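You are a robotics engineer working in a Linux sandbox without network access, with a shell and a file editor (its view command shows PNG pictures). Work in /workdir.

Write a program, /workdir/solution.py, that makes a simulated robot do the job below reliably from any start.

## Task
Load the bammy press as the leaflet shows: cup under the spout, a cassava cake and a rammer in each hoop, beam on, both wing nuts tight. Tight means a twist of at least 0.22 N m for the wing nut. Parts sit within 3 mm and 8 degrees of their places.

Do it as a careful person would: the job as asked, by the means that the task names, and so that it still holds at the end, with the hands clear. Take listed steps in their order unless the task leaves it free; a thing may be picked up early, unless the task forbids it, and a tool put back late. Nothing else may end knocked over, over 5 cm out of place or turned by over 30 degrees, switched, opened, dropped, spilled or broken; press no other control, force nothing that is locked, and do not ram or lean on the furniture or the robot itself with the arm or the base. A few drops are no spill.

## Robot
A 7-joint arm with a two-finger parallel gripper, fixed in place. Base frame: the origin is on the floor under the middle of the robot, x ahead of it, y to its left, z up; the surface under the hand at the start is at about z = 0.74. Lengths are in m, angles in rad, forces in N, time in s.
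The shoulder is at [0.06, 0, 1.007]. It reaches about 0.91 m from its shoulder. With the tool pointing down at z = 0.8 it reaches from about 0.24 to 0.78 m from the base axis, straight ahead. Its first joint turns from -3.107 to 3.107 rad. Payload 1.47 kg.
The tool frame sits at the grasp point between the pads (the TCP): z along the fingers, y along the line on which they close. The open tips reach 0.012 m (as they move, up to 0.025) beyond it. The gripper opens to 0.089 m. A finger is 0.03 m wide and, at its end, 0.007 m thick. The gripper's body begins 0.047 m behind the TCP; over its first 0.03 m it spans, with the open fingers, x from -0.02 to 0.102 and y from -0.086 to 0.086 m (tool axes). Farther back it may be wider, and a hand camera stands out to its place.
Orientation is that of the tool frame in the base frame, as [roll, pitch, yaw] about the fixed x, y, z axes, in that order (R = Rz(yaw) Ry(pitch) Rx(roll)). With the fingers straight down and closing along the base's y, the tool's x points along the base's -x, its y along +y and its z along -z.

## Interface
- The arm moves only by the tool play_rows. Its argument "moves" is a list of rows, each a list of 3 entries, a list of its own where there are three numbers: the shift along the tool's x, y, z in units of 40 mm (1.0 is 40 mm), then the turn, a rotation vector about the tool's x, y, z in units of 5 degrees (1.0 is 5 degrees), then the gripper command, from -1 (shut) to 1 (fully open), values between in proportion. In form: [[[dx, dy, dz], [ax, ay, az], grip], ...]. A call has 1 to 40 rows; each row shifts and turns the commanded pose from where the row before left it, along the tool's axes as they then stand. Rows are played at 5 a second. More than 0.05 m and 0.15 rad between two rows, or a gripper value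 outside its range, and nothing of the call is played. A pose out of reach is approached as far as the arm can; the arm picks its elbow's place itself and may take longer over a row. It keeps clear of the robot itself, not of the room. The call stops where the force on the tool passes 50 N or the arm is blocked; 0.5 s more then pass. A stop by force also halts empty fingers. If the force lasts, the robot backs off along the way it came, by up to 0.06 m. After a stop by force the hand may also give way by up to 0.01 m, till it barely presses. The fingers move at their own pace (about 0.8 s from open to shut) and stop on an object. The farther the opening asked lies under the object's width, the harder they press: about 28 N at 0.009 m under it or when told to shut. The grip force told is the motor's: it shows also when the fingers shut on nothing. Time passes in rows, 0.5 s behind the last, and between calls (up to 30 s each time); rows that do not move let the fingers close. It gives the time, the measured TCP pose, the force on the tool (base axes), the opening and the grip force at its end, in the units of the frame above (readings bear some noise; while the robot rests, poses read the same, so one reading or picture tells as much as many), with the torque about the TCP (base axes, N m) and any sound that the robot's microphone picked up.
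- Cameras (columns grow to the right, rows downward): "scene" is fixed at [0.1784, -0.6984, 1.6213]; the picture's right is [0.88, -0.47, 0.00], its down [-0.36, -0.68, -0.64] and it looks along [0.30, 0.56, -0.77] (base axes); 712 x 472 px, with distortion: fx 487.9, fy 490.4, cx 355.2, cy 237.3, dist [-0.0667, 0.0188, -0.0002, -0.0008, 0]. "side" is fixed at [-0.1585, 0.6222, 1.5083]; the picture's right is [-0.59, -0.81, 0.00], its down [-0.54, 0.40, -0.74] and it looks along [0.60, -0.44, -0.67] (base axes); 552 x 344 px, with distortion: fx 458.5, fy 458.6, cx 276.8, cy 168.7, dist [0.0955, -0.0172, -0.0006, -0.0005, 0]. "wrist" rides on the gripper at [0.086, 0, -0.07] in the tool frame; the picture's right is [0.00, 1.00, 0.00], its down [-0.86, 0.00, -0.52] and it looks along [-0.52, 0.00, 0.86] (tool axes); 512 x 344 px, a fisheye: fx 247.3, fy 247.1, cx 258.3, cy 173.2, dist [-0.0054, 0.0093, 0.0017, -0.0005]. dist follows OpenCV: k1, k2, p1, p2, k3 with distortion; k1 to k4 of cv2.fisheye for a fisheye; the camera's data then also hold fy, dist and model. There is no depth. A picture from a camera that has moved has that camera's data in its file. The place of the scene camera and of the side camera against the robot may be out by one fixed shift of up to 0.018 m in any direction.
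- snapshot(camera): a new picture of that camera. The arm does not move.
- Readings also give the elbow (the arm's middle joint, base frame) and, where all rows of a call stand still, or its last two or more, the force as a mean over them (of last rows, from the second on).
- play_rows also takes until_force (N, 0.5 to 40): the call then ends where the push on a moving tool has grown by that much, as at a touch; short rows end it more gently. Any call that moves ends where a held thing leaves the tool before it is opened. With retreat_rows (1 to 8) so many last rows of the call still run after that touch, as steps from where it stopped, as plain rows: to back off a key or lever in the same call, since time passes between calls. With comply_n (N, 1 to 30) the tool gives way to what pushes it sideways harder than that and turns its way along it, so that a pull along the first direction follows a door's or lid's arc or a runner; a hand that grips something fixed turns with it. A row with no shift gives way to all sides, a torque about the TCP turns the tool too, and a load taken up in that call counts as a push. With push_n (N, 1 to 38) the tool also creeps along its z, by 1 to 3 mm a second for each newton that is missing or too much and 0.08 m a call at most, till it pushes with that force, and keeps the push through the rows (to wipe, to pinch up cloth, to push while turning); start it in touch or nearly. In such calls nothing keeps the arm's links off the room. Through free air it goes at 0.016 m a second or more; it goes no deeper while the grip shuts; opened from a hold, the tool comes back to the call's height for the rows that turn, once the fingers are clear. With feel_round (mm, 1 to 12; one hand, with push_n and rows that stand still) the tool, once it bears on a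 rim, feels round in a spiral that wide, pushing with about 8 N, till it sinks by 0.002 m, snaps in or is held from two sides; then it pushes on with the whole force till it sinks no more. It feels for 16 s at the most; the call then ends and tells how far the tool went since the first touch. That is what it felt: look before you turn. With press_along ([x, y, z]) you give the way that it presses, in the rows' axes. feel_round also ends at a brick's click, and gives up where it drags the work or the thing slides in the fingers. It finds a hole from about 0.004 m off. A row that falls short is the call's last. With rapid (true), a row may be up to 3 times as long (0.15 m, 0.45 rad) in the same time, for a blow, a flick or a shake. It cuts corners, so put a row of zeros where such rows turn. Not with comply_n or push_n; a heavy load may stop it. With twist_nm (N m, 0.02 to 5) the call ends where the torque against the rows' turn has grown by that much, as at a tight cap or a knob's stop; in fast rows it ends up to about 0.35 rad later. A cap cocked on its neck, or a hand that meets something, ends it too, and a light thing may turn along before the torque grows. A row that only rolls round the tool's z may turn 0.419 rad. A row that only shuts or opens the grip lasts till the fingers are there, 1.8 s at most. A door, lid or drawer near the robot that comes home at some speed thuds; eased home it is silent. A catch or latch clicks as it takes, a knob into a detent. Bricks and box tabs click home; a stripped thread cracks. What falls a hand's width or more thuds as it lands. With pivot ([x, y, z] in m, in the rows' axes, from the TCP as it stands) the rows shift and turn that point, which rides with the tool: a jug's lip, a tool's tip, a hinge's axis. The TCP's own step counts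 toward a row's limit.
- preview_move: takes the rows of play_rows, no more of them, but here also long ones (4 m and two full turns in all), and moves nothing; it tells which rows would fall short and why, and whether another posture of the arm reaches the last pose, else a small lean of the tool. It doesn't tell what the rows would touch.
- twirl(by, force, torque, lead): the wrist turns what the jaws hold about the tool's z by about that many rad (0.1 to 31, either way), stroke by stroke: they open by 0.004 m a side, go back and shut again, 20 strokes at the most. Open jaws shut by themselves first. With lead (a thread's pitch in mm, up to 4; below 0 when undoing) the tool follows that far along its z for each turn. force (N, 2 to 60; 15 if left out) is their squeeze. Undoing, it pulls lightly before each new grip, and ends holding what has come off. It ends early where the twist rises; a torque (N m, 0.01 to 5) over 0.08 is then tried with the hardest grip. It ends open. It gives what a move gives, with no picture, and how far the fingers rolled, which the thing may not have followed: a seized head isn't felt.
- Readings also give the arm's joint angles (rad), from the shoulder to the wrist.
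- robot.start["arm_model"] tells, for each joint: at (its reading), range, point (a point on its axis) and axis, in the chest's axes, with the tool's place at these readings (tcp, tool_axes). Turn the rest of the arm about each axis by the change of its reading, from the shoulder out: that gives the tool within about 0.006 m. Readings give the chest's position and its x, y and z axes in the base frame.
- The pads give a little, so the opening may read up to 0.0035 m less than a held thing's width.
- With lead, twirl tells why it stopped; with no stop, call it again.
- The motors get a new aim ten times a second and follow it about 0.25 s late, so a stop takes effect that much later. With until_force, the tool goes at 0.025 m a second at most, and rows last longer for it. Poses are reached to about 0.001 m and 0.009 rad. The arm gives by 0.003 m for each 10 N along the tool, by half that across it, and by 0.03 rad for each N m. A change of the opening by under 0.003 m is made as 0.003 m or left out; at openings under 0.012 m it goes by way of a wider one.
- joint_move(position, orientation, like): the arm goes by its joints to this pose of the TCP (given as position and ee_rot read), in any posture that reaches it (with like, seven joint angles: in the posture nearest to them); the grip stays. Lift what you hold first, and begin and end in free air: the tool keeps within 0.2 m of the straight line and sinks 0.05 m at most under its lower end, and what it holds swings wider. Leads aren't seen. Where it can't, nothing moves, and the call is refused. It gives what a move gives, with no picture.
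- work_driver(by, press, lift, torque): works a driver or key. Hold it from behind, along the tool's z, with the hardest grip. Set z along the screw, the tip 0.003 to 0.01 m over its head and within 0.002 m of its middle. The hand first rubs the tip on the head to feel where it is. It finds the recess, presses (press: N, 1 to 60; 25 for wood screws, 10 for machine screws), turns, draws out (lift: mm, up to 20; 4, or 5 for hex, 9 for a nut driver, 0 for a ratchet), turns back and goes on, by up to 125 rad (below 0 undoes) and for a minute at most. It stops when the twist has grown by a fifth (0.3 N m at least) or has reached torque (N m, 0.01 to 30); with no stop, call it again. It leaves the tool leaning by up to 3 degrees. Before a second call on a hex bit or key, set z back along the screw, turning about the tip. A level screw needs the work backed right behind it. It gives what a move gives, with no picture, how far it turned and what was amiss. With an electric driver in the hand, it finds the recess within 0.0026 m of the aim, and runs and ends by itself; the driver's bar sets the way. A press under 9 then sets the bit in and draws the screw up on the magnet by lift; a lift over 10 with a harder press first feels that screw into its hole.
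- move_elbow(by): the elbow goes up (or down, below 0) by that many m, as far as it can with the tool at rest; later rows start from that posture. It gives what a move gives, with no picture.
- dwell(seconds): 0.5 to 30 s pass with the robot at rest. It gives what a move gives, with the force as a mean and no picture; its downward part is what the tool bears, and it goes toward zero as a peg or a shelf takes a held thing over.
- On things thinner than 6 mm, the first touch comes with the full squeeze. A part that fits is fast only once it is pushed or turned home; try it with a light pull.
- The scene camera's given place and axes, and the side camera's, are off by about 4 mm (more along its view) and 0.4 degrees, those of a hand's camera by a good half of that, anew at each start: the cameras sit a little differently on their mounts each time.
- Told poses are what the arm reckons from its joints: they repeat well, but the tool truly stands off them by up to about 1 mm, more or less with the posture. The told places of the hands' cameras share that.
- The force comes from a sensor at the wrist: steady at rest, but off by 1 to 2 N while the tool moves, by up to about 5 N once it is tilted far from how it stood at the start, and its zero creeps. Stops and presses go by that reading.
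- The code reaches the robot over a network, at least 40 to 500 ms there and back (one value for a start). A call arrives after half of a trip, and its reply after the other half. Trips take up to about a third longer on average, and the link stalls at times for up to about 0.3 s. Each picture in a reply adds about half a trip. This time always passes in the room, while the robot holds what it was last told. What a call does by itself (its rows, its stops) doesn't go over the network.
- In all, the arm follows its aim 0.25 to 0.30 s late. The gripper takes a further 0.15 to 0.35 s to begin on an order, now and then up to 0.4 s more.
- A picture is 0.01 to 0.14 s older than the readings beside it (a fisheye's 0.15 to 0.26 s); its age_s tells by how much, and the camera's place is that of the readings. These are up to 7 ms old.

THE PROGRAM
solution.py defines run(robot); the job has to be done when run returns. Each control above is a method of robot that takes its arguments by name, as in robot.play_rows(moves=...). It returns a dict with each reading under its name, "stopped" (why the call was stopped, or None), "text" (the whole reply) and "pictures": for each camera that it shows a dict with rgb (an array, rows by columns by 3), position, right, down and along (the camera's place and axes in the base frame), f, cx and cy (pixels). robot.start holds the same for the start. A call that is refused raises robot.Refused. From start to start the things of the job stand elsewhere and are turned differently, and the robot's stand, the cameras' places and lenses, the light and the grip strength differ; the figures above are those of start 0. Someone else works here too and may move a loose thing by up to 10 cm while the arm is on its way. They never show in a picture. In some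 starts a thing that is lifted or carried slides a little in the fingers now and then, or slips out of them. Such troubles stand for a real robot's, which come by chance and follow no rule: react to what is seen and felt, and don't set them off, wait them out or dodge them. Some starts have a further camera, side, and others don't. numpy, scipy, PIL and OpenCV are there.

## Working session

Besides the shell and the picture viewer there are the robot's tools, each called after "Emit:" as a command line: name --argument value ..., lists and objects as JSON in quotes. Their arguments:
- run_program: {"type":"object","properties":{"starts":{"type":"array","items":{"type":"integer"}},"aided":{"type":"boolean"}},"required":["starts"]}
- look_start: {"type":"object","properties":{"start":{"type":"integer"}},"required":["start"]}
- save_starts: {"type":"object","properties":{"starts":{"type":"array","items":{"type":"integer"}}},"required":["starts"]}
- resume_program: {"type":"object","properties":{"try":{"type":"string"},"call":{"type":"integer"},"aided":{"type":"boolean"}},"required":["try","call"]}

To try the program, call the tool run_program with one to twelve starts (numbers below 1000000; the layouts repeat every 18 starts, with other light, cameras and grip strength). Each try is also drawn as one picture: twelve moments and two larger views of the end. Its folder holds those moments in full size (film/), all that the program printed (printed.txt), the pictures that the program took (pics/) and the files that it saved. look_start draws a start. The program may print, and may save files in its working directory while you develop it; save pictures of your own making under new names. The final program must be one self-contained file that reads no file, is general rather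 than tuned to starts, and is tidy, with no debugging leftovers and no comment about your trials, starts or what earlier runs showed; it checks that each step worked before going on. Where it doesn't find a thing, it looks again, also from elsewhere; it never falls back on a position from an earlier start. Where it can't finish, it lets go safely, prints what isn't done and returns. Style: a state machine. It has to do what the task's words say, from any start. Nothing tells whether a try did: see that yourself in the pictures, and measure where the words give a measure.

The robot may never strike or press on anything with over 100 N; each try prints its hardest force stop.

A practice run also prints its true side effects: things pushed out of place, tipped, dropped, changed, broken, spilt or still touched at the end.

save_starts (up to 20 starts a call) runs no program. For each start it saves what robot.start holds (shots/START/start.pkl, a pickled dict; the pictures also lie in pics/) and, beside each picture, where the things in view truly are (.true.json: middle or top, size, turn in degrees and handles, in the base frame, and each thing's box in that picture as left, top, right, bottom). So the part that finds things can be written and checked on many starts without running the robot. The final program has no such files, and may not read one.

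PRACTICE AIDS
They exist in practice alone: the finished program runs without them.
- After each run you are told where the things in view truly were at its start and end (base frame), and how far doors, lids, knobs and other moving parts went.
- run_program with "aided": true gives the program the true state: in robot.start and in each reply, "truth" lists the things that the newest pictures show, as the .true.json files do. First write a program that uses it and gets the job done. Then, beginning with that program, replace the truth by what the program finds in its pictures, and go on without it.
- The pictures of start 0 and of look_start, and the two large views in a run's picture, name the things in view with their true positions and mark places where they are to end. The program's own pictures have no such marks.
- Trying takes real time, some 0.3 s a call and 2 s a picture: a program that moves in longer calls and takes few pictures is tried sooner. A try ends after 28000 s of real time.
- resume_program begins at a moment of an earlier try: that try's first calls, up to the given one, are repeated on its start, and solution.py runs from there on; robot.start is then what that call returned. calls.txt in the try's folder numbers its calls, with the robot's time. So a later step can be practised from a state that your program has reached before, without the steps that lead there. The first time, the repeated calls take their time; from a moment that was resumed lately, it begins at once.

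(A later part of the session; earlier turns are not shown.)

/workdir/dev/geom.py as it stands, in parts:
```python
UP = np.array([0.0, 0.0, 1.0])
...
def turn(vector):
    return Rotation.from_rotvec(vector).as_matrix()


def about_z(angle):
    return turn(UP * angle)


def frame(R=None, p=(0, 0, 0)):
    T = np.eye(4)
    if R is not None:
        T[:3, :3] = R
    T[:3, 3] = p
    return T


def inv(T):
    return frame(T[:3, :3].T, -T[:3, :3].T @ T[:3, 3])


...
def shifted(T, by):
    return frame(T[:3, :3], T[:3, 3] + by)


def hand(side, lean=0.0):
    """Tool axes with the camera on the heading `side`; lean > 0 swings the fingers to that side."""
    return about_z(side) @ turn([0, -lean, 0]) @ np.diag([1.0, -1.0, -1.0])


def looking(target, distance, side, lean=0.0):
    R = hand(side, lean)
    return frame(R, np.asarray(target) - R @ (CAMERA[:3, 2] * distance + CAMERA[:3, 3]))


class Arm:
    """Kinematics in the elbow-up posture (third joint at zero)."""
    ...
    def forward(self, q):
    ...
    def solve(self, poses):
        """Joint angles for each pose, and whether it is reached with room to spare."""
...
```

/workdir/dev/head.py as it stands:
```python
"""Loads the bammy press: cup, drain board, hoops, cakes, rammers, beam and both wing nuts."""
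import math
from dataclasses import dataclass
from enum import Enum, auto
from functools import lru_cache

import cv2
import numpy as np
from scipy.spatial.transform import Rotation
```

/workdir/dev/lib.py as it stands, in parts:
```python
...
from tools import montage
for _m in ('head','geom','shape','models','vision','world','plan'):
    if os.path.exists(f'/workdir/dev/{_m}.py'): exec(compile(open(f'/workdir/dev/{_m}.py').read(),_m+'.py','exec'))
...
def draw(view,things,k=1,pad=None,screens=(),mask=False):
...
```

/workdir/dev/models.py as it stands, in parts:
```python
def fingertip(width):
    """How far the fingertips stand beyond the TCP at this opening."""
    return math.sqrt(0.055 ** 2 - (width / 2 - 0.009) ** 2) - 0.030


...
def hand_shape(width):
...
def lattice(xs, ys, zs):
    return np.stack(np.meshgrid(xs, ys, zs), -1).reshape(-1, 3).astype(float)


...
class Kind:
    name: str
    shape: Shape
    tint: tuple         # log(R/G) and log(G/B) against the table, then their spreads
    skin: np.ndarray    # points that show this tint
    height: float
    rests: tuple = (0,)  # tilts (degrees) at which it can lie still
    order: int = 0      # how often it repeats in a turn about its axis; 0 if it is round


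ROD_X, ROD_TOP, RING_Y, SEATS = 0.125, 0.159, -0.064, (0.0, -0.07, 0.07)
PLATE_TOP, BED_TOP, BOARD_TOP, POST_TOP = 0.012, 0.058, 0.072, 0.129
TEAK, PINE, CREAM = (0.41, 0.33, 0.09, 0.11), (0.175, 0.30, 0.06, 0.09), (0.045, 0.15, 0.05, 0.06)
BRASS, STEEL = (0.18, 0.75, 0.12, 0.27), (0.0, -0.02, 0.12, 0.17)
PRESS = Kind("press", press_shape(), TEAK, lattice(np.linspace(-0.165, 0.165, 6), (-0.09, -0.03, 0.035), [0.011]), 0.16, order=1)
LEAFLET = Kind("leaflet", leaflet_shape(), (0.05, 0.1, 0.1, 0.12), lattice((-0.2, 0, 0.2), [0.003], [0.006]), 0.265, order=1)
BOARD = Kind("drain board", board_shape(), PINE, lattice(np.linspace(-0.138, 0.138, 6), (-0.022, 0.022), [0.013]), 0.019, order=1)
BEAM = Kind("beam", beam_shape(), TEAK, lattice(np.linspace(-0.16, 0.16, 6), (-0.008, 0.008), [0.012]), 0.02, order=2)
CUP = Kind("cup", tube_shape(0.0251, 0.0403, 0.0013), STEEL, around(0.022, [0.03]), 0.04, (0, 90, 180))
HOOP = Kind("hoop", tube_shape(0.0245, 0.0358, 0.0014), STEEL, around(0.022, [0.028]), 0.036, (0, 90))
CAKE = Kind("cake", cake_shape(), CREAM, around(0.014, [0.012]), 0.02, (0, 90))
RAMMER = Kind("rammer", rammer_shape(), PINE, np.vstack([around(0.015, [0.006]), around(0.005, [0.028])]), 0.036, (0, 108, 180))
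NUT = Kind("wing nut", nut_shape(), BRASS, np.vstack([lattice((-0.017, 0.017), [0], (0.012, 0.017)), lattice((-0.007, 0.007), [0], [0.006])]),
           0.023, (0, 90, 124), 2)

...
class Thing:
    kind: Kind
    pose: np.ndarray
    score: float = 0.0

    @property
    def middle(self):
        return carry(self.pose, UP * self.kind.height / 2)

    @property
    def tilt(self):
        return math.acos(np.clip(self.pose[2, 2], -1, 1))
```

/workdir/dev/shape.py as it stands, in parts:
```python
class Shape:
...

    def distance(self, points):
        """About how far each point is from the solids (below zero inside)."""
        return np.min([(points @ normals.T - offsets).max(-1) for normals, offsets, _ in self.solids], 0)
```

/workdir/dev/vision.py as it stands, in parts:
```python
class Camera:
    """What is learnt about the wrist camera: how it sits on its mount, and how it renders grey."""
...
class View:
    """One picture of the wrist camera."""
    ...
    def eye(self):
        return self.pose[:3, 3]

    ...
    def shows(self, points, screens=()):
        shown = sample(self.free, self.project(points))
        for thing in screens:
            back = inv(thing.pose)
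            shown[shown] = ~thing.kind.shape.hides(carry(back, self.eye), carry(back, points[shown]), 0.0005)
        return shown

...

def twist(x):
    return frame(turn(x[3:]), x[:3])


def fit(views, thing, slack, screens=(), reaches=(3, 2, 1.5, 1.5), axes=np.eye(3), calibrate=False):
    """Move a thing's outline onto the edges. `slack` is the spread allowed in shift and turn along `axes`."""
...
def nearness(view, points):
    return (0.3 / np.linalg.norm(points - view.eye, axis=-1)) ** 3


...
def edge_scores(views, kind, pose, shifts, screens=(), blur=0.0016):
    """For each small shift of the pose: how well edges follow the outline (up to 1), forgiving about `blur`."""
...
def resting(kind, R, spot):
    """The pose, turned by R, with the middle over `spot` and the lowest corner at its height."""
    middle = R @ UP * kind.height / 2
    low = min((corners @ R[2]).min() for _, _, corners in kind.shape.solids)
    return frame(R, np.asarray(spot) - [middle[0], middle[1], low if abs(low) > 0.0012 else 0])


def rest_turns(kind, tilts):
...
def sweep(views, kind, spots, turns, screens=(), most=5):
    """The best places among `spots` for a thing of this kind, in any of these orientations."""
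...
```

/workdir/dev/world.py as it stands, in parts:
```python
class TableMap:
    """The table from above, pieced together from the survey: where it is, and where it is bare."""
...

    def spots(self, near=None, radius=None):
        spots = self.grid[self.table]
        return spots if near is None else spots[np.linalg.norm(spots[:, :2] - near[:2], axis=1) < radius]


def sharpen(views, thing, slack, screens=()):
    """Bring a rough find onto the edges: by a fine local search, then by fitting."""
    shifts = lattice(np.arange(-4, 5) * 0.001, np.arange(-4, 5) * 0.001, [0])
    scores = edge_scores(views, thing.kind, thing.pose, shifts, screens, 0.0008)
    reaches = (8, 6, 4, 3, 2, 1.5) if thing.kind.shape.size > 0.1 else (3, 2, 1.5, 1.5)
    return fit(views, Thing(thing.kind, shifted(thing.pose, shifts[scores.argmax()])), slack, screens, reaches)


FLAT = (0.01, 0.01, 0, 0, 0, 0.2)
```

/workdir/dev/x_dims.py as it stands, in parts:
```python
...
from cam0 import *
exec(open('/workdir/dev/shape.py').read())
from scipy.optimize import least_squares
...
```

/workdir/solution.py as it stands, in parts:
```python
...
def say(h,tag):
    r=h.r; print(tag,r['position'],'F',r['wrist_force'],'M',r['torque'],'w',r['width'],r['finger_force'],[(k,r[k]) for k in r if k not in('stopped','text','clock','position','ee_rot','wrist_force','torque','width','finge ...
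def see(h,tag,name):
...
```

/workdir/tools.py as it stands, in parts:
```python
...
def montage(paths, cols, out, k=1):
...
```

View /workdir/v/a.png

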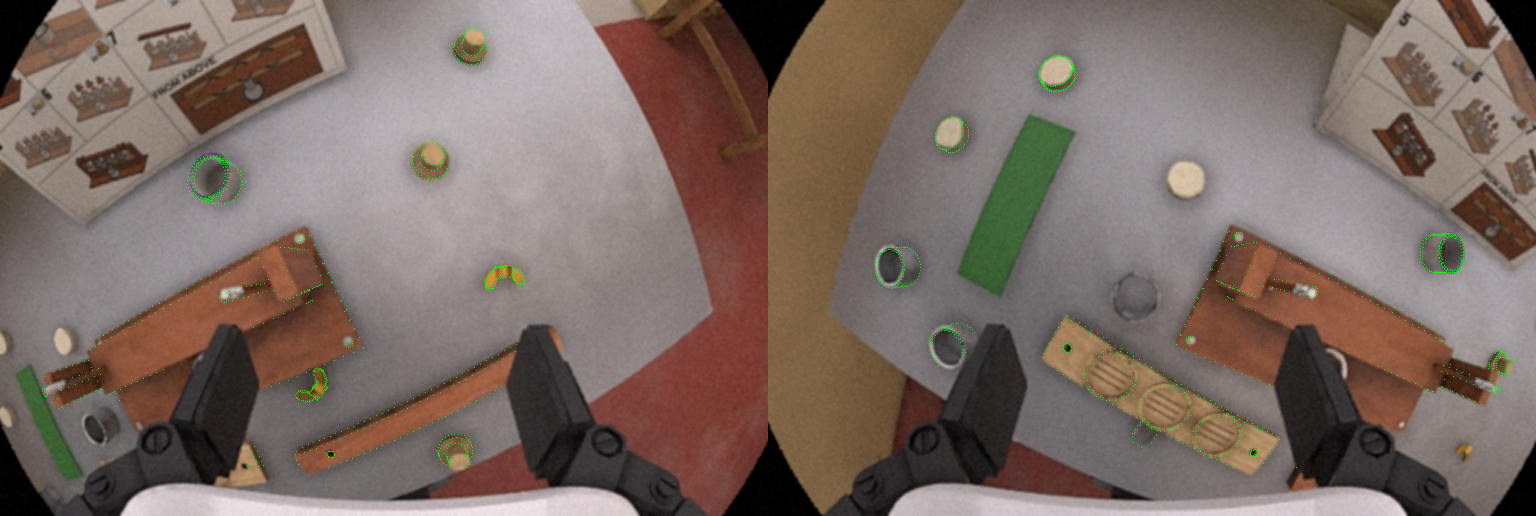

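```bash
cd /workdir/dev && python - <<'E'
s=open('world.py').read()
s=s[:s.index('\n\ndef sharpen')]
s+='''

def best_views(views, point, screens, count=3):
    return sorted((v for v in views if v.shows(point[None], screens)[0]), key=lambda v: -nearness(v, point))[:count]


def sharpen(views, thing, slack, screens=()):
    """Bring a rough find onto the edges: by a fine local search, then by fitting."""
    shifts = lattice(np.arange(-4, 5) * 0.001, np.arange(-4, 5) * 0.001, [0])
    scores = edge_scores(views, thing.kind, thing.pose, shifts, screens, 0.0008)
    reaches = (8, 6, 4, 3, 2, 1.5) if thing.kind.long else (3, 2, 1.5, 1.5)
    return fit(views, Thing(thing.kind, shifted(thing.pose, shifts[scores.argmax()])), slack, screens, reaches)


def gap(a, pose_a, b, pose_b, enough=0.05):
    """The distance between two shapes, or `enough` if it is more."""
    for one, other, T in ((a, b, inv(pose_b) @ pose_a), (b, a, inv(pose_a) @ pose_b)):
        points = carry(T, one.points)
        close = ((points > other.bounds[0] - enough) & (points < other.bounds[1] + enough)).all(1)
        if close.any():
            enough = min(enough, (other.distance(points[close]) - np.abs(one.radii[close])).min())
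    return enough


class World:
    """What is known to stand where."""

    def __init__(self, table_map, press):
        self.map, self.press, self.leaflet = table_map, press, None
        self.loose, self.placed = [], []

    @property
    def table(self):
        return self.press.pose[2, 3]

    def others(self, but=None):
        return [t for t in [self.press, self.leaflet, *self.placed, *self.loose] if t is not None and t is not but]

    def near(self, point, but=None, radius=0.09):
        return [t for t in self.others(but) if t.distance(point[None])[0] < radius]

    def floor(self, spots):
        """The spots, raised to the top of whatever part of the press lies there."""
        spots = np.c_[spots[:, :2], np.full(len(spots), self.table)]
        for thing in [self.press, *self.placed]:
            local = carry(inv(thing.pose), spots)
            for normals, offsets, corners in thing.kind.shape.solids:
                top = corners[:, 2].max()
                over = (np.c_[local[:, :2], np.full(len(local), top - 1e-4)] @ normals.T < offsets).all(1)
                spots[over, 2] = np.maximum(spots[over, 2], thing.pose[2, 3] + top)
        return spots

    def settle(self, views, thing):
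        """Fit a loose thing with height and tilt free, then rest it on the table if it about lies there."""
        screens = [t for t in self.near(thing.middle) if t.distance(thing.middle[None])[0] > 0.003]
        loose = sharpen(views, thing, (0.01, 0.01, 0.003, 0.1, 0.1, 0.3), screens)
        tilt = min(np.radians(thing.kind.rests), key=lambda t: abs(t - loose.tilt))
        swing = np.cross(UP, loose.pose[:3, 2])
        level = turn(swing / (np.linalg.norm(swing) + 1e-12) * (tilt - loose.tilt)) @ loose.pose[:3, :3]
        flat = Thing(thing.kind, resting(thing.kind, level, [*loose.middle[:2], self.table]))
        flat = fit(views, flat, FLAT, screens)
        return flat if flat.score > 0.93 * loose.score else loose

    def detect(self, views, kind, spots, tilts, count):
        """Up to `count` things of a kind among the spots, where nothing else is known to be."""
        for thing in self.loose + [self.leaflet] * (self.leaflet is not None):
            spots = spots[thing.distance(spots + UP * 0.006) > 0.003]
        screens, found = [t for t in (self.press, self.leaflet) if t is not None], []
        for rough in sweep(views, kind, spots, rest_turns(kind, tilts), screens, count + 4):
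            shown = best_views(views, rough.middle + UP * 0.012, screens)
            if shown:
                found.append(self.settle(shown, rough))
        kept = []
        for thing in sorted(found, key=lambda t: -t.score):
            rivals = kept + self.loose + [t for t in self.placed if t.kind is kind]
            if thing.score > kind.doubtful and all(t.distance(thing.middle[None])[0] > 0.004 for t in rivals):
                kept.append(thing)
        return kept[:count]

    def clearance(self, shape, pose, things, enough=0.05):
        for thing in things:
            if np.linalg.norm(thing.pose[:3, 3] - pose[:3, 3]) < thing.kind.shape.size + shape.size + enough:
                enough = gap(shape, pose, thing.kind.shape, thing.pose, enough)
        return enough

    def above_table(self, shape, pose):
        return (shape.corners @ pose[2, :3]).min() + pose[2, 3] - self.table
'''
open('world.py','w').write(s)
s=open('shape.py').read()
s=s.replace("""    @property
    def size(self):
        return np.linalg.norm(self.points, axis=1).max()
""","""    @cached_property
    def corners(self):
        return np.vstack([corners for _, _, corners in self.solids])

    @cached_property
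    def bounds(self):
        return self.corners.min(0), self.corners.max(0)

    @cached_property
    def size(self):
        return np.linalg.norm(self.corners, axis=1).max()
""")
open('shape.py','w').write(s)
s=open('head.py').read().replace('import lru_cache','import cached_property, lru_cache'); open('head.py','w').write(s)
s=open('models.py').read()
s=s.replace("""0 if it is round
""","""0 if it is round
    doubtful: float = 0.3  # a find that scores less is not believed

    @property
    def long(self):
        return self.shape.size > 0.1
""")
s+='''
    def distance(self, points):
        return self.kind.shape.distance(carry(inv(self.pose), points))
'''
open('models.py','w').write(s)
s=open('vision.py').read()
s=s.replace("kind.shape.size > 0.1","kind.long").replace("low = min((corners @ R[2]).min() for _, _, corners in kind.shape.solids)","low = (kind.shape.corners @ R[2]).min()")
s=s.replace("def twist(x):","FLAT = (0.01, 0.01, 0, 0, 0, 0.2)\n\n\ndef twist(x):")
open('vision.py','w').write(s)
E
cat > plan.py <<'E'


@dataclass(frozen=True)
class Pinch:
    """A way to hold a thing, in its own frame."""
    point: tuple
    across: tuple
    width: float
    bite: float = 0.008  # how far the fingertips pass the point
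    cost: float = 0.0


@dataclass(eq=False)
class Grasp:
    tool: np.ndarray
    hold: np.ndarray    # the thing's pose in the tool's frame
    width: float
    opening: float
    style: tuple
    cost: float


def pinches(thing):
    kind, R = thing.kind, thing.pose[:3, :3]
    if kind.long:
        width, offsets = (0.058, (-0.035, -0.05, -0.075, -0.11)) if kind is BOARD else (0.03, (0.04, -0.035, 0, 0.075, -0.075, -0.11))
        camera_on_x = -np.sign(R[2, 2])
        return [Pinch((s * x, 0, kind.height * 0.4), (0, s * camera_on_x, 0), width, 0.006, 1.5 * i)
                for i, x in enumerate(offsets) for s in (-1, 1)]
    if kind is NUT:
        ways = [Pinch((0, 0, 0.0165), (s, 0, 0), 0.046, 0.007) for s in (-1, 1)]
        if thing.tilt < 0.5:
            return ways
        return ways * int(abs(R[2, 0]) < 0.2) + [Pinch((0, 0, 0.0113), (0, 0, s), 0.0226, cost=3) for s in (-1, 1)]
    width = {CUP: 0.0505, HOOP: 0.049, CAKE: 0.041, RAMMER: 0.041}[kind]
    if abs(R[2, 2]) < 0.7:
        level = R.T @ np.cross(UP, R[:, 2])
        along = {CAKE: 0.014, RAMMER: 0.015}.get(kind, kind.height / 2)
        return [Pinch((0, 0, along), tuple(s * level / np.linalg.norm(level)), width) for s in (-1, 1)]
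    height, bite = {CUP: (0.028, 0.01), HOOP: (0.026, 0.01), CAKE: (0.0145, 0.0045), RAMMER: (0.027, 0.008)}[kind]
    if R[2, 2] < 0:
        height = 0.005 if kind is RAMMER else kind.height - height
    elif kind is RAMMER:
        width = 0.024
    return [Pinch((0, 0, height), (np.cos(a), np.sin(a), 0), width, bite) for a in np.arange(24) * np.pi / 12]


def heading(vector):
    return math.atan2(vector[1], vector[0])


def blend(a, b, share):
    spin = Rotation.from_matrix(b[:3, :3] @ a[:3, :3].T).as_rotvec()
    return frame(turn(spin * share) @ a[:3, :3], a[:3, 3] + share * (b[:3, 3] - a[:3, 3]))


def apart(a, b):
    """The distance and the angle between two poses."""
    return np.linalg.norm(a[:3, 3] - b[:3, 3]), Rotation.from_matrix(a[:3, :3] @ b[:3, :3].T).magnitude()


class Planner:
    """Chooses viewpoints, grasps and paths that the arm reaches without touching anything."""

    HOVER = 0.045

    def __init__(self, arm, world):
        self.arm, self.world = arm, world

    def outward(self, point):
        return heading(point - self.arm.shoulder)

    def room(self, tool, q, width, but=None, enough=0.03):
        """How far hand and forearm stay from everything but the table."""
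        things = self.world.others(but)
        joints = self.arm.forward(q[None])[1][0]
        forearm = np.vstack([np.linspace(joints[3], joints[4], 6), joints[6]])
        enough = min([enough] + [t.distance(forearm).min() - 0.055 for t in things if t.kind.long])
        return self.world.clearance(hand_shape(round(width, 3)), tool, things, enough)

    def over_table(self, tool, width):
        return self.world.above_table(hand_shape(round(width, 3)), tool)

    def reach(self, tools, rises):
        """Joint angles at each tool pose and each rise above it, and whether all are reached."""
        q, ok = self.arm.solve([shifted(T, UP * rise) for T in tools for rise in rises])
        q, ok = q.reshape(len(tools), len(rises), 7), ok.reshape(len(tools), len(rises)).all(1)
        return q, ok & (np.ptp(q[..., 6], axis=1) < 1)

    def viewpoint(self, target, distance, side=None, lean=0.54, slack=(0, 0.5, -0.5, 1, -1, 1.6, -1.6)):
        """A tool pose from which the camera looks at the target, as near to the wish as can be."""
        side = self.outward(target) if side is None else side
        wishes = [(abs(s) + 3 * abs(l) + 10 * d, looking(target, distance + d, side + s, lean + l))
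                  for s in slack for l in (0, 0.2, -0.2, 0.4, -0.4, 0.6) for d in (0, 0.05, 0.1)]
        tools = [T for _, T in sorted(wishes, key=lambda w: w[0])]
        q, ok = self.arm.solve(tools)
        for i in np.flatnonzero(ok):
            if min(self.room(tools[i], q[i], WIDE), self.over_table(tools[i], WIDE)) > 0.025:
                return tools[i]
        return None

    def grasps(self, thing):
        """All ways to take the thing where it lies, the best first."""
        ways = []
        for n, pinch in enumerate(pinches(thing)):
            point, y = carry(thing.pose, pinch.point), thing.pose[:3, :3] @ pinch.across
            down = thing.pose[:3, 2] * -np.sign(thing.pose[2, 2]) if abs(thing.pose[2, 2]) > 0.9 else y * y[2] - UP
            down /= np.linalg.norm(down)
            for lean in (0, -10, 10, -20, 20, -28, 30, 40, 50, 58):
                R = np.c_[np.cross(y, down), y, down] @ turn([0, np.radians(lean), 0])
                tool = frame(R, point + R[:, 2] * (pinch.bite - fingertip(pinch.width)))
                pads = carry(tool, lattice((-0.015, 0.015), (-pinch.width / 2 - 0.01, pinch.width / 2 + 0.01), [fingertip(pinch.width)]))
                floor = self.world.table
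                if thing.kind is RAMMER and thing.tilt < 0.5:
                    floor = thing.pose[2, 3] + 0.011
                elif thing.bottom > floor + 0.007:
                    floor = thing.bottom
                tool = shifted(tool, UP * max(0.0, floor + 0.0015 - pads[:, 2].min()))
                bite = fingertip(pinch.width) - carry(inv(tool), point)[2]
                if bite > 0.0025 or not thing.kind.order and bite > -0.002:
                    style = (lean, n if thing.kind.order or thing.tilt > 0.7 else 0)
                    ways.append(Grasp(tool, inv(tool) @ thing.pose, pinch.width, 0, style, pinch.cost + abs(lean) / 12))
        q, ok = self.reach([g.tool for g in ways], (0, self.HOVER))
        good = []
        for i in np.flatnonzero(ok):
            grasp = ways[i]
            for margin, cost in ((0.007, 0), (0.003, 1.5)):
                grasp.opening = grasp.width + 2 * margin
                if self.over_table(grasp.tool, grasp.opening) < 0.0005 or self.over_table(shifted(grasp.tool, grasp.tool[:3, 2] * -0.0), grasp.width) < 0:
                    continue
                room = min(self.room(shifted(grasp.tool, UP * rise), q[i, 0], grasp.opening, thing, 0.012) for rise in (0, 0.022, self.HOVER))
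                if room > 0.0012:
                    grasp.cost += cost + 300 * (0.012 - room) + 0.25 * abs(q[i, 0, 6]) + 2 * max(0, 0.75 - q[i, :, 3].min())
                    good.append(grasp)
                    break
        return sorted(good, key=lambda g: g.cost)

    def delivery(self, slot, goal, hold, width, but=None):
        """The cheapest (cost, pose of the thing) in which this hold brings it into the slot, or None."""
        count = 24 if slot.kind.order == 0 or slot.kind is NUT else slot.kind.order
        poses = [goal @ frame(about_z(2 * np.pi * i / count)) for i in range(count)]
        tools = [pose @ inv(hold) for pose in poses]
        rises = np.linspace(slot.release, slot.entry + 0.012, 5 if slot.kind.long else 3)
        q, ok = self.reach(tools, rises)
        options = []
        for i in np.flatnonzero(ok):
            room = min(self.room(shifted(tools[i], UP * rise), q[i, k], width + 0.008 * (k == 0), but, 0.012) for k, rise in enumerate(rises))
            if room > 0.0006:
                wrist = abs(q[i, 0, 6] + 2.3) if slot.kind is NUT else 0.25 * abs(q[i, 0, 6])
                options.append((150 * (0.012 - room) + wrist, poses[i]))
        return min(options, key=lambda o: o[0], default=None)

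    def direct(self, thing, grasps, slot, goal):
        """The best grasp that takes the thing straight to its slot, or None."""
        best, least, tried = None, np.inf, set()
        for grasp in grasps if thing.tilt < 0.5 else ():
            if grasp.style not in tried and grasp.cost < least and abs(grasp.style[0]) <= slot.kind.most_lean:
                tried.add(grasp.style)
                option = self.delivery(slot, goal, grasp.hold, grasp.width, thing)
                if option and grasp.cost + option[0] < least:
                    best, least = grasp, grasp.cost + option[0]
        return best

    def outcomes(self, kind, hold):
        """(cost, lean) for each lean of the hand at which a thing held so could be set down."""
        found = []
        for lean in np.radians((0, -10, 10, -20, 20, -28, 30, 40, 50, 58)):
            R = hand(0, lean) @ hold[:3, :3]
            tilt = math.degrees(math.acos(np.clip(R[2, 2], -1, 1)))
            rest = min(kind.rests, key=lambda t: abs(t - tilt))
            off = abs(rest - tilt) + (math.degrees(abs(R[2, 0])) if kind.order and rest else 0)
            if off < (33 if rest == 0 and not kind.long else 14):
                found.append((rest / 6 + (off / 14) ** 2 + abs(lean), lean))
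        return sorted(found)

    def bare_spots(self, thing, near):
        """Free places on the table within easy reach, the handiest first."""
        world, size = self.world, thing.kind.shape.size
        spots = world.map.grid[::8, ::8][world.map.room[::8, ::8] > min(size, 0.09) + 0.06]
        spots[:, 2] = world.table
        radius = np.linalg.norm((spots - self.arm.shoulder)[:, :2], axis=1)
        room = np.min([t.distance(spots + UP * 0.005) for t in world.others(thing)], 0)
        cost = np.linalg.norm(spots - near, axis=1) + 2 * np.abs(radius - 0.56) + 3 * np.maximum(0, 0.11 - room)
        keep = (radius > 0.35) & (radius < 0.66) & (room > 0.055)
        return spots[keep][np.argsort(cost[keep])]

    def set_down(self, thing, hold, width, lean):
        """A tool pose with this lean that stands the held thing on a free place, or None."""
        tools, shape = [], thing.kind.shape
        for spot in self.bare_spots(thing, thing.middle)[:40]:
            for aside in (0, 0.8, -0.8, 1.6, -1.6):
                R = hand(self.outward(spot) + aside, lean)
                tool = resting(thing.kind, R @ hold[:3, :3], spot) @ inv(hold)
                axis = R @ hold[:3, 2]
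                if axis[2] > 0.8 or math.cos(heading(axis) - self.outward(spot)) > -0.4:
                    tools.append(shifted(tool, UP * max(0.0, 0.001 - self.over_table(tool, width))))
        q, ok = self.reach(tools, (0, self.HOVER)) if tools else (None, [])
        for i in np.flatnonzero(ok):
            if (self.world.above_table(shape, tools[i] @ hold) < 0.009 and self.room(tools[i], q[i, 0], width + 0.016, thing) > 0.015
                    and self.world.clearance(shape, tools[i] @ hold, self.world.others(thing)) > 0.025):
                return tools[i]
        return None

    def staging(self, thing, grasps):
        """The best grasp and lean to set the thing down nearer by or more upright, or None."""
        options = [(grasp.cost / 2 + cost, i, lean) for i, grasp in enumerate(grasps) for cost, lean in self.outcomes(thing.kind, grasp.hold)]
        for _, i, lean in sorted(options)[:30]:
            if self.set_down(thing, grasps[i].hold, grasps[i].width, lean) is not None:
                return grasps[i]
        return None

    def raised(self, tool, height):
        """Joint angles for the pose lifted to this height, drawn in towards the robot if need be."""
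        inward = -about_z(self.outward(tool[:3, 3]))[:, 0]
        q, ok = self.arm.solve([shifted(tool, UP * max(0.0, height - tool[2, 3]) + inward * d) for d in np.arange(8) * 0.02])
        return q[ok][0] if ok.any() else None

    def path(self, start, wrist, end, width, load=None):
        """Tool poses from start to end, no higher than is needed to pass everything. `load` is (shape, hold)."""
        def room(tool, q):
            least = min(self.room(tool, q, width), self.over_table(tool, width))
            if load:
                pose = tool @ load[1]
                least = min(least, self.world.above_table(load[0], pose), self.world.clearance(load[0], pose, self.world.others(), 0.03))
            return least

        (first, last), _ = self.arm.solve([start, end])
        ends, best = (room(start, first), room(end, last)), None
        for height in self.world.table + np.array([0, 0.11, 0.16, 0.21, 0.26, 0.32, 0.38]):
            stops = [first, self.raised(start, height), self.raised(end, height), last]
            stops = np.array([q for q in stops if q is not None])
            stops[:2, 6] += 2 * np.pi * np.round((wrist - stops[:2, 6]) / (2 * np.pi))
            qs = np.vstack([np.linspace(a, b, 2 + int(np.abs(b - a) @ STRIDE))[1:] for a, b in zip(stops, stops[1:])])
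            tools = self.arm.forward(qs)[0]
            lack = 0.0
            for tool, q in zip(tools, qs):
                need = min(0.02, *(e - 0.002 + 0.3 * apart(tool, T)[0] for e, T in zip(ends, (start, end))))
                lack = max(lack, need - room(tool, q))
                if best and lack >= best[0]:
                    break
            if best is None or lack < best[0]:
                best = lack, [*tools[:-1], end]
            if lack == 0:
                break
        return best[1] if best[0] < 0.012 else None
E
cat > rig.py <<'E'


class Setback(Exception):
    """A step did not work; the state machine sorts things out and tries again."""


class Rig:
    """The robot, in the frame of its wrist camera's pictures."""

    def __init__(self, robot):
        self.robot, self.reading = robot, robot.start
        self.arm, self.camera = Arm(robot.start), Camera()
        self.offsets = [np.zeros(3)]
        self.aim, self.opening = self.pose, WIDE

    @property
    def offset(self):
        return np.median(self.offsets[-15:], 0)

    @property
    def pose(self):
        return frame(Rotation.from_euler("xyz", self.reading["ee_rot"]).as_matrix(), self.reading["position"] + self.offset)

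    @property
    def width(self):
        return self.reading["width"]

    @property
    def wrist(self):
        return self.reading["joint angles"][6]

    @property
    def grip(self):
        return float(np.clip(2 * self.opening / WIDE - 1, -1, 1))

    def wait(self):
        self.reading = self.robot.dwell(seconds=0.5)
        return self.reading

    def look(self):
        self.wait()
        view = View(self.robot.snapshot(camera="wrist")["pictures"]["wrist"], self.width, self.camera)
        self.offsets.append(view.tool[:3, 3] - self.reading["position"])
        return view

    def swing(self, tool):
        """Go by the joints, into the posture that the planner reckons with."""
        angles = Rotation.from_matrix(tool[:3, :3]).as_euler("xyz")
        self.reading = self.robot.joint_move(position=(tool[:3, 3] - self.offset).tolist(), orientation=angles.tolist(),
                                             like=self.arm.solve(tool)[0][0].tolist())
        self.aim = tool if self.reading["stopped"] is None else self.pose

    def play(self, poses, **guards):
        """One row for each pose. Tells whether a guard ended the move early."""
        for first in range(0, len(poses), 40):
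            rows = []
            for pose in poses[first:first + 40]:
                step = inv(self.aim) @ pose
                rows.append([(step[:3, 3] / 0.04).tolist(), (Rotation.from_matrix(step[:3, :3]).as_rotvec(degrees=True) / 5).tolist(), self.grip])
                self.aim = pose
            self.reading = self.robot.play_rows(moves=rows, **guards)
            why = self.reading["stopped"]
            if why:
                self.aim = self.pose
                if "asked" in why:
                    return True
                raise Setback(why)
        return False

    def follow(self, poses, pace):
        """Along the poses, gathering speed and easing off; `pace` is the longest row in metres."""
        poses = [self.aim, *poses]
        marks = np.cumsum([0] + [max(d, a / 3) + 1e-9 for d, a in map(apart, poses, poses[1:])])
        rows, done = [], 0.0
        while done < marks[-1]:
            done = min(marks[-1], done + min(pace, 0.008 + 0.7 * done, 0.006 + 0.4 * (marks[-1] - done)))
            i = min(np.searchsorted(marks, done), len(marks) - 1)
            rows.append(blend(poses[i - 1], poses[i], (done - marks[i - 1]) / (marks[i] - marks[i - 1])))
        self.play(rows)
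        distance, angle = apart(self.pose, self.aim)
        self.aim = blend(self.aim, self.pose, 0.3 if distance < 0.002 and angle < 0.02 else 1.0)

    def creep(self, tool, step, **guards):
        distance, angle = apart(self.aim, tool)
        count = max(1, math.ceil(max(distance / step, angle / 0.14)))
        return self.play([blend(self.aim, tool, (i + 1) / count) for i in range(count)], **guards)

    def roll(self, angle, step, **guards):
        count = max(1, math.ceil(abs(angle) / step))
        return self.play([self.aim @ frame(about_z(angle * (i + 1) / count)) for i in range(count)], **guards)

    def jaws(self, opening):
        self.opening = opening
        for _ in range(2):
            self.reading = self.robot.play_rows(moves=[[[0, 0, 0], [0, 0, 0], self.grip]])
            if self.reading["stopped"] is None:
                break
            self.aim = self.pose
E
cat > job.py <<'E'


@dataclass(eq=False)
class Slot:
    """A place in the press. Heights are those of the thing above where it is to end."""
    kind: Kind
    base: "Slot | None"
    at: tuple
    entry: float          # here it first could touch
    release: float = 0.0  # here the hand lets go
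    force: float = 5.0    # a push of so many newtons ends the way down
    thing: "Thing | None" = None
    tries: int = 0


def slots_in_order():
    board = Slot(BOARD, None, (0, 0, BED_TOP), ROD_TOP - BED_TOP, force=8)
    hoops = [Slot(HOOP, board, (x, 0, BOARD_TOP - BED_TOP), 0.005) for x in SEATS]
    cakes = [Slot(CAKE, hoop, (0, 0, 0), HOOP.height, 0.028, 2) for hoop in hoops]
    rammers = [Slot(RAMMER, hoop, (0, 0, CAKE.height), HOOP.height - CAKE.height, force=2.5) for hoop in hoops]
    beam = Slot(BEAM, None, (0, 0, POST_TOP), ROD_TOP - POST_TOP, force=8)
    seat = POST_TOP + BEAM.height
    nuts = [Slot(NUT, None, (x, 0, seat), ROD_TOP - seat, ROD_TOP - seat - 0.002, 3) for x in (-ROD_X, ROD_X)]
    return [Slot(CUP, None, (0, RING_Y, PLATE_TOP), 0.007), board, *hoops, *cakes, *rammers, beam, *nuts]


class State(Enum):
    SURVEY = auto()
    CALIBRATE = auto()
    TAKE_STOCK = auto()
    CHOOSE = auto()
    LOCATE = auto()
    SEARCH = auto()
    APPROACH = auto()
    GRASP = auto()
    SET_ASIDE = auto()
    CARRY = auto()
    INSERT = auto()
    START_THREAD = auto()
    TIGHTEN = auto()
    VERIFY = auto()
    RECOVER = auto()
    FINISH = auto()
    DONE = auto()


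class Job:
    def __init__(self, robot):
        self.robot, self.rig = robot, Rig(robot)
        self.slots = slots_in_order()
        self.world = self.planner = None
        self.views = []       # the latest survey
        self.sights = []      # close pictures of the thing in question
        self.slot = self.thing = self.grasp = self.hold = self.target = None
        self.direct = False
        self.surveys = 0

    def run(self):
        state = State.SURVEY
        while state is not State.DONE:
            try:
                state = getattr(self, state.name.lower())()
            except (Setback, self.robot.Refused) as trouble:
                print(f"{state.name.lower()}: {trouble}")
                state = {State.RECOVER: State.FINISH, State.FINISH: State.DONE}.get(state, State.RECOVER)

    # Moving and looking

    def travel(self, tool):
        rig, load = self.rig, None if self.hold is None else (self.thing.kind.shape, self.hold)
        path = self.planner.path(rig.aim, rig.wrist, tool, max(rig.width, rig.opening), load)
        if path is None:
            raise Setback("no free way")
        rig.follow(path, 0.03 if load else 0.046)
        if apart(rig.pose, tool)[0] > 0.004:
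            raise Setback("the arm fell short")

    def rise(self, by):
        self.rig.follow([shifted(self.rig.aim, UP * by)], 0.02)

    def look_at(self, point, distance, **wishes):
        tool = self.planner.viewpoint(point, distance, **wishes)
        if tool is None:
            raise Setback("no place to look from")
        self.travel(tool)
        return self.rig.look()

    def goal(self, slot):
        base = self.world.press if slot.base is None else slot.base.thing
        return frame(self.world.press.pose[:3, :3], carry(base.pose, slot.at))

    def held_pose(self, view):
        """Where the picture shows the held thing to sit in the hand, or None if it isn't there."""
        kind, expected = self.thing.kind, view.tool @ self.hold
        axes, screens = view.tool[:3, :3], []
        slack = (0.003, 0.0003, 0.0008, 0.01, 0.02, 0.01)
        steady = fit([view], Thing(kind, expected), slack, screens, axes=axes)
        shifts = lattice(np.arange(-8, 9) * 0.0015, [0], np.arange(-3, 7) * 0.002) @ axes.T
        pivot = view.tool @ frame(p=(0, 0, fingertip(self.grasp.width) - 0.008))
        guesses = []
        for pitch in np.arange(-7, 8) * (0.025 if kind.long else 0.07):
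            pose = pivot @ frame(turn([0, pitch, 0])) @ inv(pivot) @ expected
            scores = edge_scores([view], kind, pose, shifts, screens, 0.0008)
            guesses.append((scores.max(), shifted(pose, shifts[scores.argmax()])))
        slack = (0.005, 0.0003, 0.005, 0.02, 0.1, 0.02)
        moved = max((fit([view], Thing(kind, pose), slack, screens, (4, 3, 2, 1.5, 1.5), axes)
                     for _, pose in sorted(guesses, key=lambda g: -g[0])[:3]), key=lambda t: t.score)
        best = moved if moved.score > 1.08 * steady.score else steady
        return inv(view.tool) @ best.pose if best.score > 0.6 * kind.doubtful else None

    def holding(self):
        reading, width = self.rig.reading, self.grasp.width
        if self.thing.kind is CAKE:
            return reading["finger_force"] > 0.8
        return abs(reading["width"] - width) < 0.004 and reading["finger_force"] > 8

    def check_hold(self):
        view = self.rig.look()
        hold = self.held_pose(view) if self.holding() else None
        if hold is None:
            raise Setback(f"the {self.thing.kind.name} is not in the hand as it should be")
        self.hold = hold
        return view

    def let_go(self, margin):
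        """Open the hand and note where the thing should now be."""
        self.thing = Thing(self.thing.kind, self.rig.pose @ self.hold)
        self.rig.jaws(min(WIDE, self.grasp.width + 2 * margin))
        self.hold = None

    # States

    def survey(self):
        rig = self.rig
        self.surveys += 1
        if self.surveys > 12:
            return State.FINISH
        rig.jaws(WIDE)
        skew = 0.2 * ((self.surveys + 1) % 3 - 2) if self.surveys > 1 else 0.0
        stations = [(a, 0.56, 0.54) for a in np.linspace(-1.35, 1.35, 7)] + [(a, 0.38, 0.26) for a in np.linspace(1.1, -1.1, 4)]
        self.views = []
        for azimuth, radius, lean in stations:
            target = [*(rig.arm.shoulder + about_z(azimuth + skew)[:, 0] * radius)[:2], TABLE]
            tool = looking(target, 0.4, azimuth + skew, lean)
            if self.planner is None or self.views:
                rig.swing(tool)
            else:
                self.travel(tool)
            self.views.append(rig.look())
        if self.planner is not None:
            return State.TAKE_STOCK
        table_map = TableMap(self.views, TABLE)
        rig.camera.grey = table_map.grey
        finds = [sharpen(best_views(self.views, t.middle, (), 4) or self.views, t, FLAT)
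                 for t in sweep(self.views, PRESS, table_map.spots(step=2), rest_turns(PRESS, [0]))]
        press = max(finds, key=lambda t: t.score, default=None)
        if press is None or press.score < PRESS.doubtful:
            return State.SURVEY
        self.world = World(table_map, press)
        self.world.leaflet = self.find_leaflet()
        self.planner = Planner(rig.arm, self.world)
        return State.CALIBRATE

    def find_leaflet(self):
        """The leaflet stands behind the press and faces the same way."""
        press = self.world.press
        shifts = lattice(np.arange(-0.15, 0.15, 0.004), np.arange(-0.09, 0.09, 0.004), [0]) @ press.pose[:3, :3].T
        guesses = []
        for angle in np.arange(-8, 9) * 0.02:
            pose = press.pose @ frame(about_z(angle), (0, 0.17, 0))
            scores = edge_scores(best_views(self.views, pose[:3, 3], [press]), LEAFLET, pose, shifts, [press], 0.003)
            guesses.append((scores.max(), shifted(pose, shifts[scores.argmax()])))
        return Thing(LEAFLET, *max(guesses, key=lambda g: g[0])[::-1])

    def calibrate(self):
        """Pictures of the press from all round tell where it stands and how the camera sits on the hand."""
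        world, views = self.world, []
        front = heading(world.press.pose[:3, 1])
        for x, side, lean in ((0.1, 2.3, 0), (0.1, 1.2, 0.45), (0.08, 0, 0.75), (0, 0, 0), (-0.08, 0, 0.75), (-0.1, -1.2, 0.45), (-0.1, -2.3, 0)):
            target = carry(world.press.pose, (x, -0.02, 0.07))
            views.append(self.look_at(target, 0.24, side=front + side, lean=lean, slack=(0, 0.3, -0.3)))
        world.press = fit(views, world.press, (0.01, 0.01, 0.002, 0, 0, 0.03), (), (10, 8, 6, 4, 3, 2, 1.5, 1.5), calibrate=True)
        if world.press.score < PRESS.doubtful:
            self.world = self.planner = None
            return State.SURVEY
        self.views += views
        return State.TAKE_STOCK

    def missing(self, kind):
        wanted = sum(slot.kind is kind and slot.thing is None for slot in self.slots)
        return wanted - sum(thing.kind is kind for thing in self.world.loose)

    def take_stock(self):
        world = self.world
        world.loose = []
        for toppled in (False, True):
            for kind in (BOARD, BEAM, CAKE, RAMMER, NUT, HOOP):
                count = self.missing(kind) + (self.missing(CUP) if kind is HOOP else 0)
                if count > 0:
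                    spots = world.floor(world.map.spots(step=1 + kind.long))
                    spots = spots if toppled else spots[spots[:, 2] < world.table + 0.001]
                    tilts = kind.rests if toppled or kind is NUT else [0]
                    world.loose += world.detect(self.views, kind, spots, tilts, count)
        rings = [thing for thing in world.loose if thing.kind is HOOP]
        if self.missing(CUP) > 0 and rings:
            cups = [world.settle(best_views(self.views, t.middle, [world.press]), Thing(CUP, t.pose)) for t in rings]
            best = np.argmax([cup.score / ring.score for cup, ring in zip(cups, rings)])
            world.loose[world.loose.index(rings[best])] = cups[best]
        return State.CHOOSE

    def choose(self):
        self.slot = next((slot for slot in self.slots if slot.thing is None), None)
        if self.slot is None:
            return State.FINISH
        things = [thing for thing in self.world.loose if thing.kind is self.slot.kind]
        if not things:
            return State.SURVEY
        self.thing = min(things, key=lambda t: t.tilt + np.linalg.norm(t.middle - self.world.press.middle))
        return State.LOCATE

    def replace(self, thing):
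        """Note a new sighting of the thing in question."""
        self.world.loose = [t for t in self.world.loose if t is not self.thing] + [thing] * (thing is not None)
        self.thing = thing or self.thing

    def locate(self):
        self.slot.tries += 1
        if self.slot.tries > 14:
            return State.FINISH
        kind = self.thing.kind
        self.rig.opening = WIDE
        self.sights = [self.look_at(self.thing.middle, 0.27 if kind.long else 0.2)]
        found = self.world.settle(self.sights, self.thing)
        if found.score < kind.doubtful + 0.1:
            return State.SEARCH
        self.replace(found)
        return State.APPROACH

    def search(self):
        """The thing is not where it was: look round that place, from above and from both sides."""
        world, kind, last = self.world, self.thing.kind, self.thing.middle
        self.replace(None)
        self.rig.opening = WIDE
        last[2] = world.table
        views = [self.look_at(last, 0.33)]
        side = self.planner.outward(last)
        views += [self.look_at(last, 0.33, side=side + aside, lean=0.2) for aside in (-1.3, 1.3)]
        spots = world.floor(world.map.spots(last, 0.25, 1 + kind.long))
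        found = world.detect(views, kind, spots, kind.rests, 1)
        if not found:
            return State.SURVEY
        self.replace(found[0])
        return State.LOCATE

    def plan_grasp(self):
        grasps = self.planner.grasps(self.thing)
        self.grasp = self.planner.direct(self.thing, grasps, self.slot, self.goal(self.slot))
        self.direct = self.grasp is not None
        self.grasp = self.grasp or self.planner.staging(self.thing, grasps)
        if self.grasp is None:
            raise Setback(f"no way to take the {self.thing.kind.name}")

    def approach(self):
        """Go over the thing and make sure of its place in a second picture."""
        self.plan_grasp()
        self.rig.opening = WIDE
        self.travel(shifted(self.grasp.tool, UP * Planner.HOVER))
        view = self.rig.look()
        if self.world.settle([view], self.thing).score < self.thing.kind.doubtful:
            return State.SEARCH
        found = self.world.settle(self.sights + [view], self.thing)
        if found.score < self.thing.kind.doubtful or np.linalg.norm(found.middle - self.thing.middle) > 0.006:
            self.replace(found)
            return State.LOCATE
        self.replace(found)
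        self.plan_grasp()
        return State.GRASP

    def grasp_(self):
        rig, grasp, kind = self.rig, self.grasp, self.thing.kind
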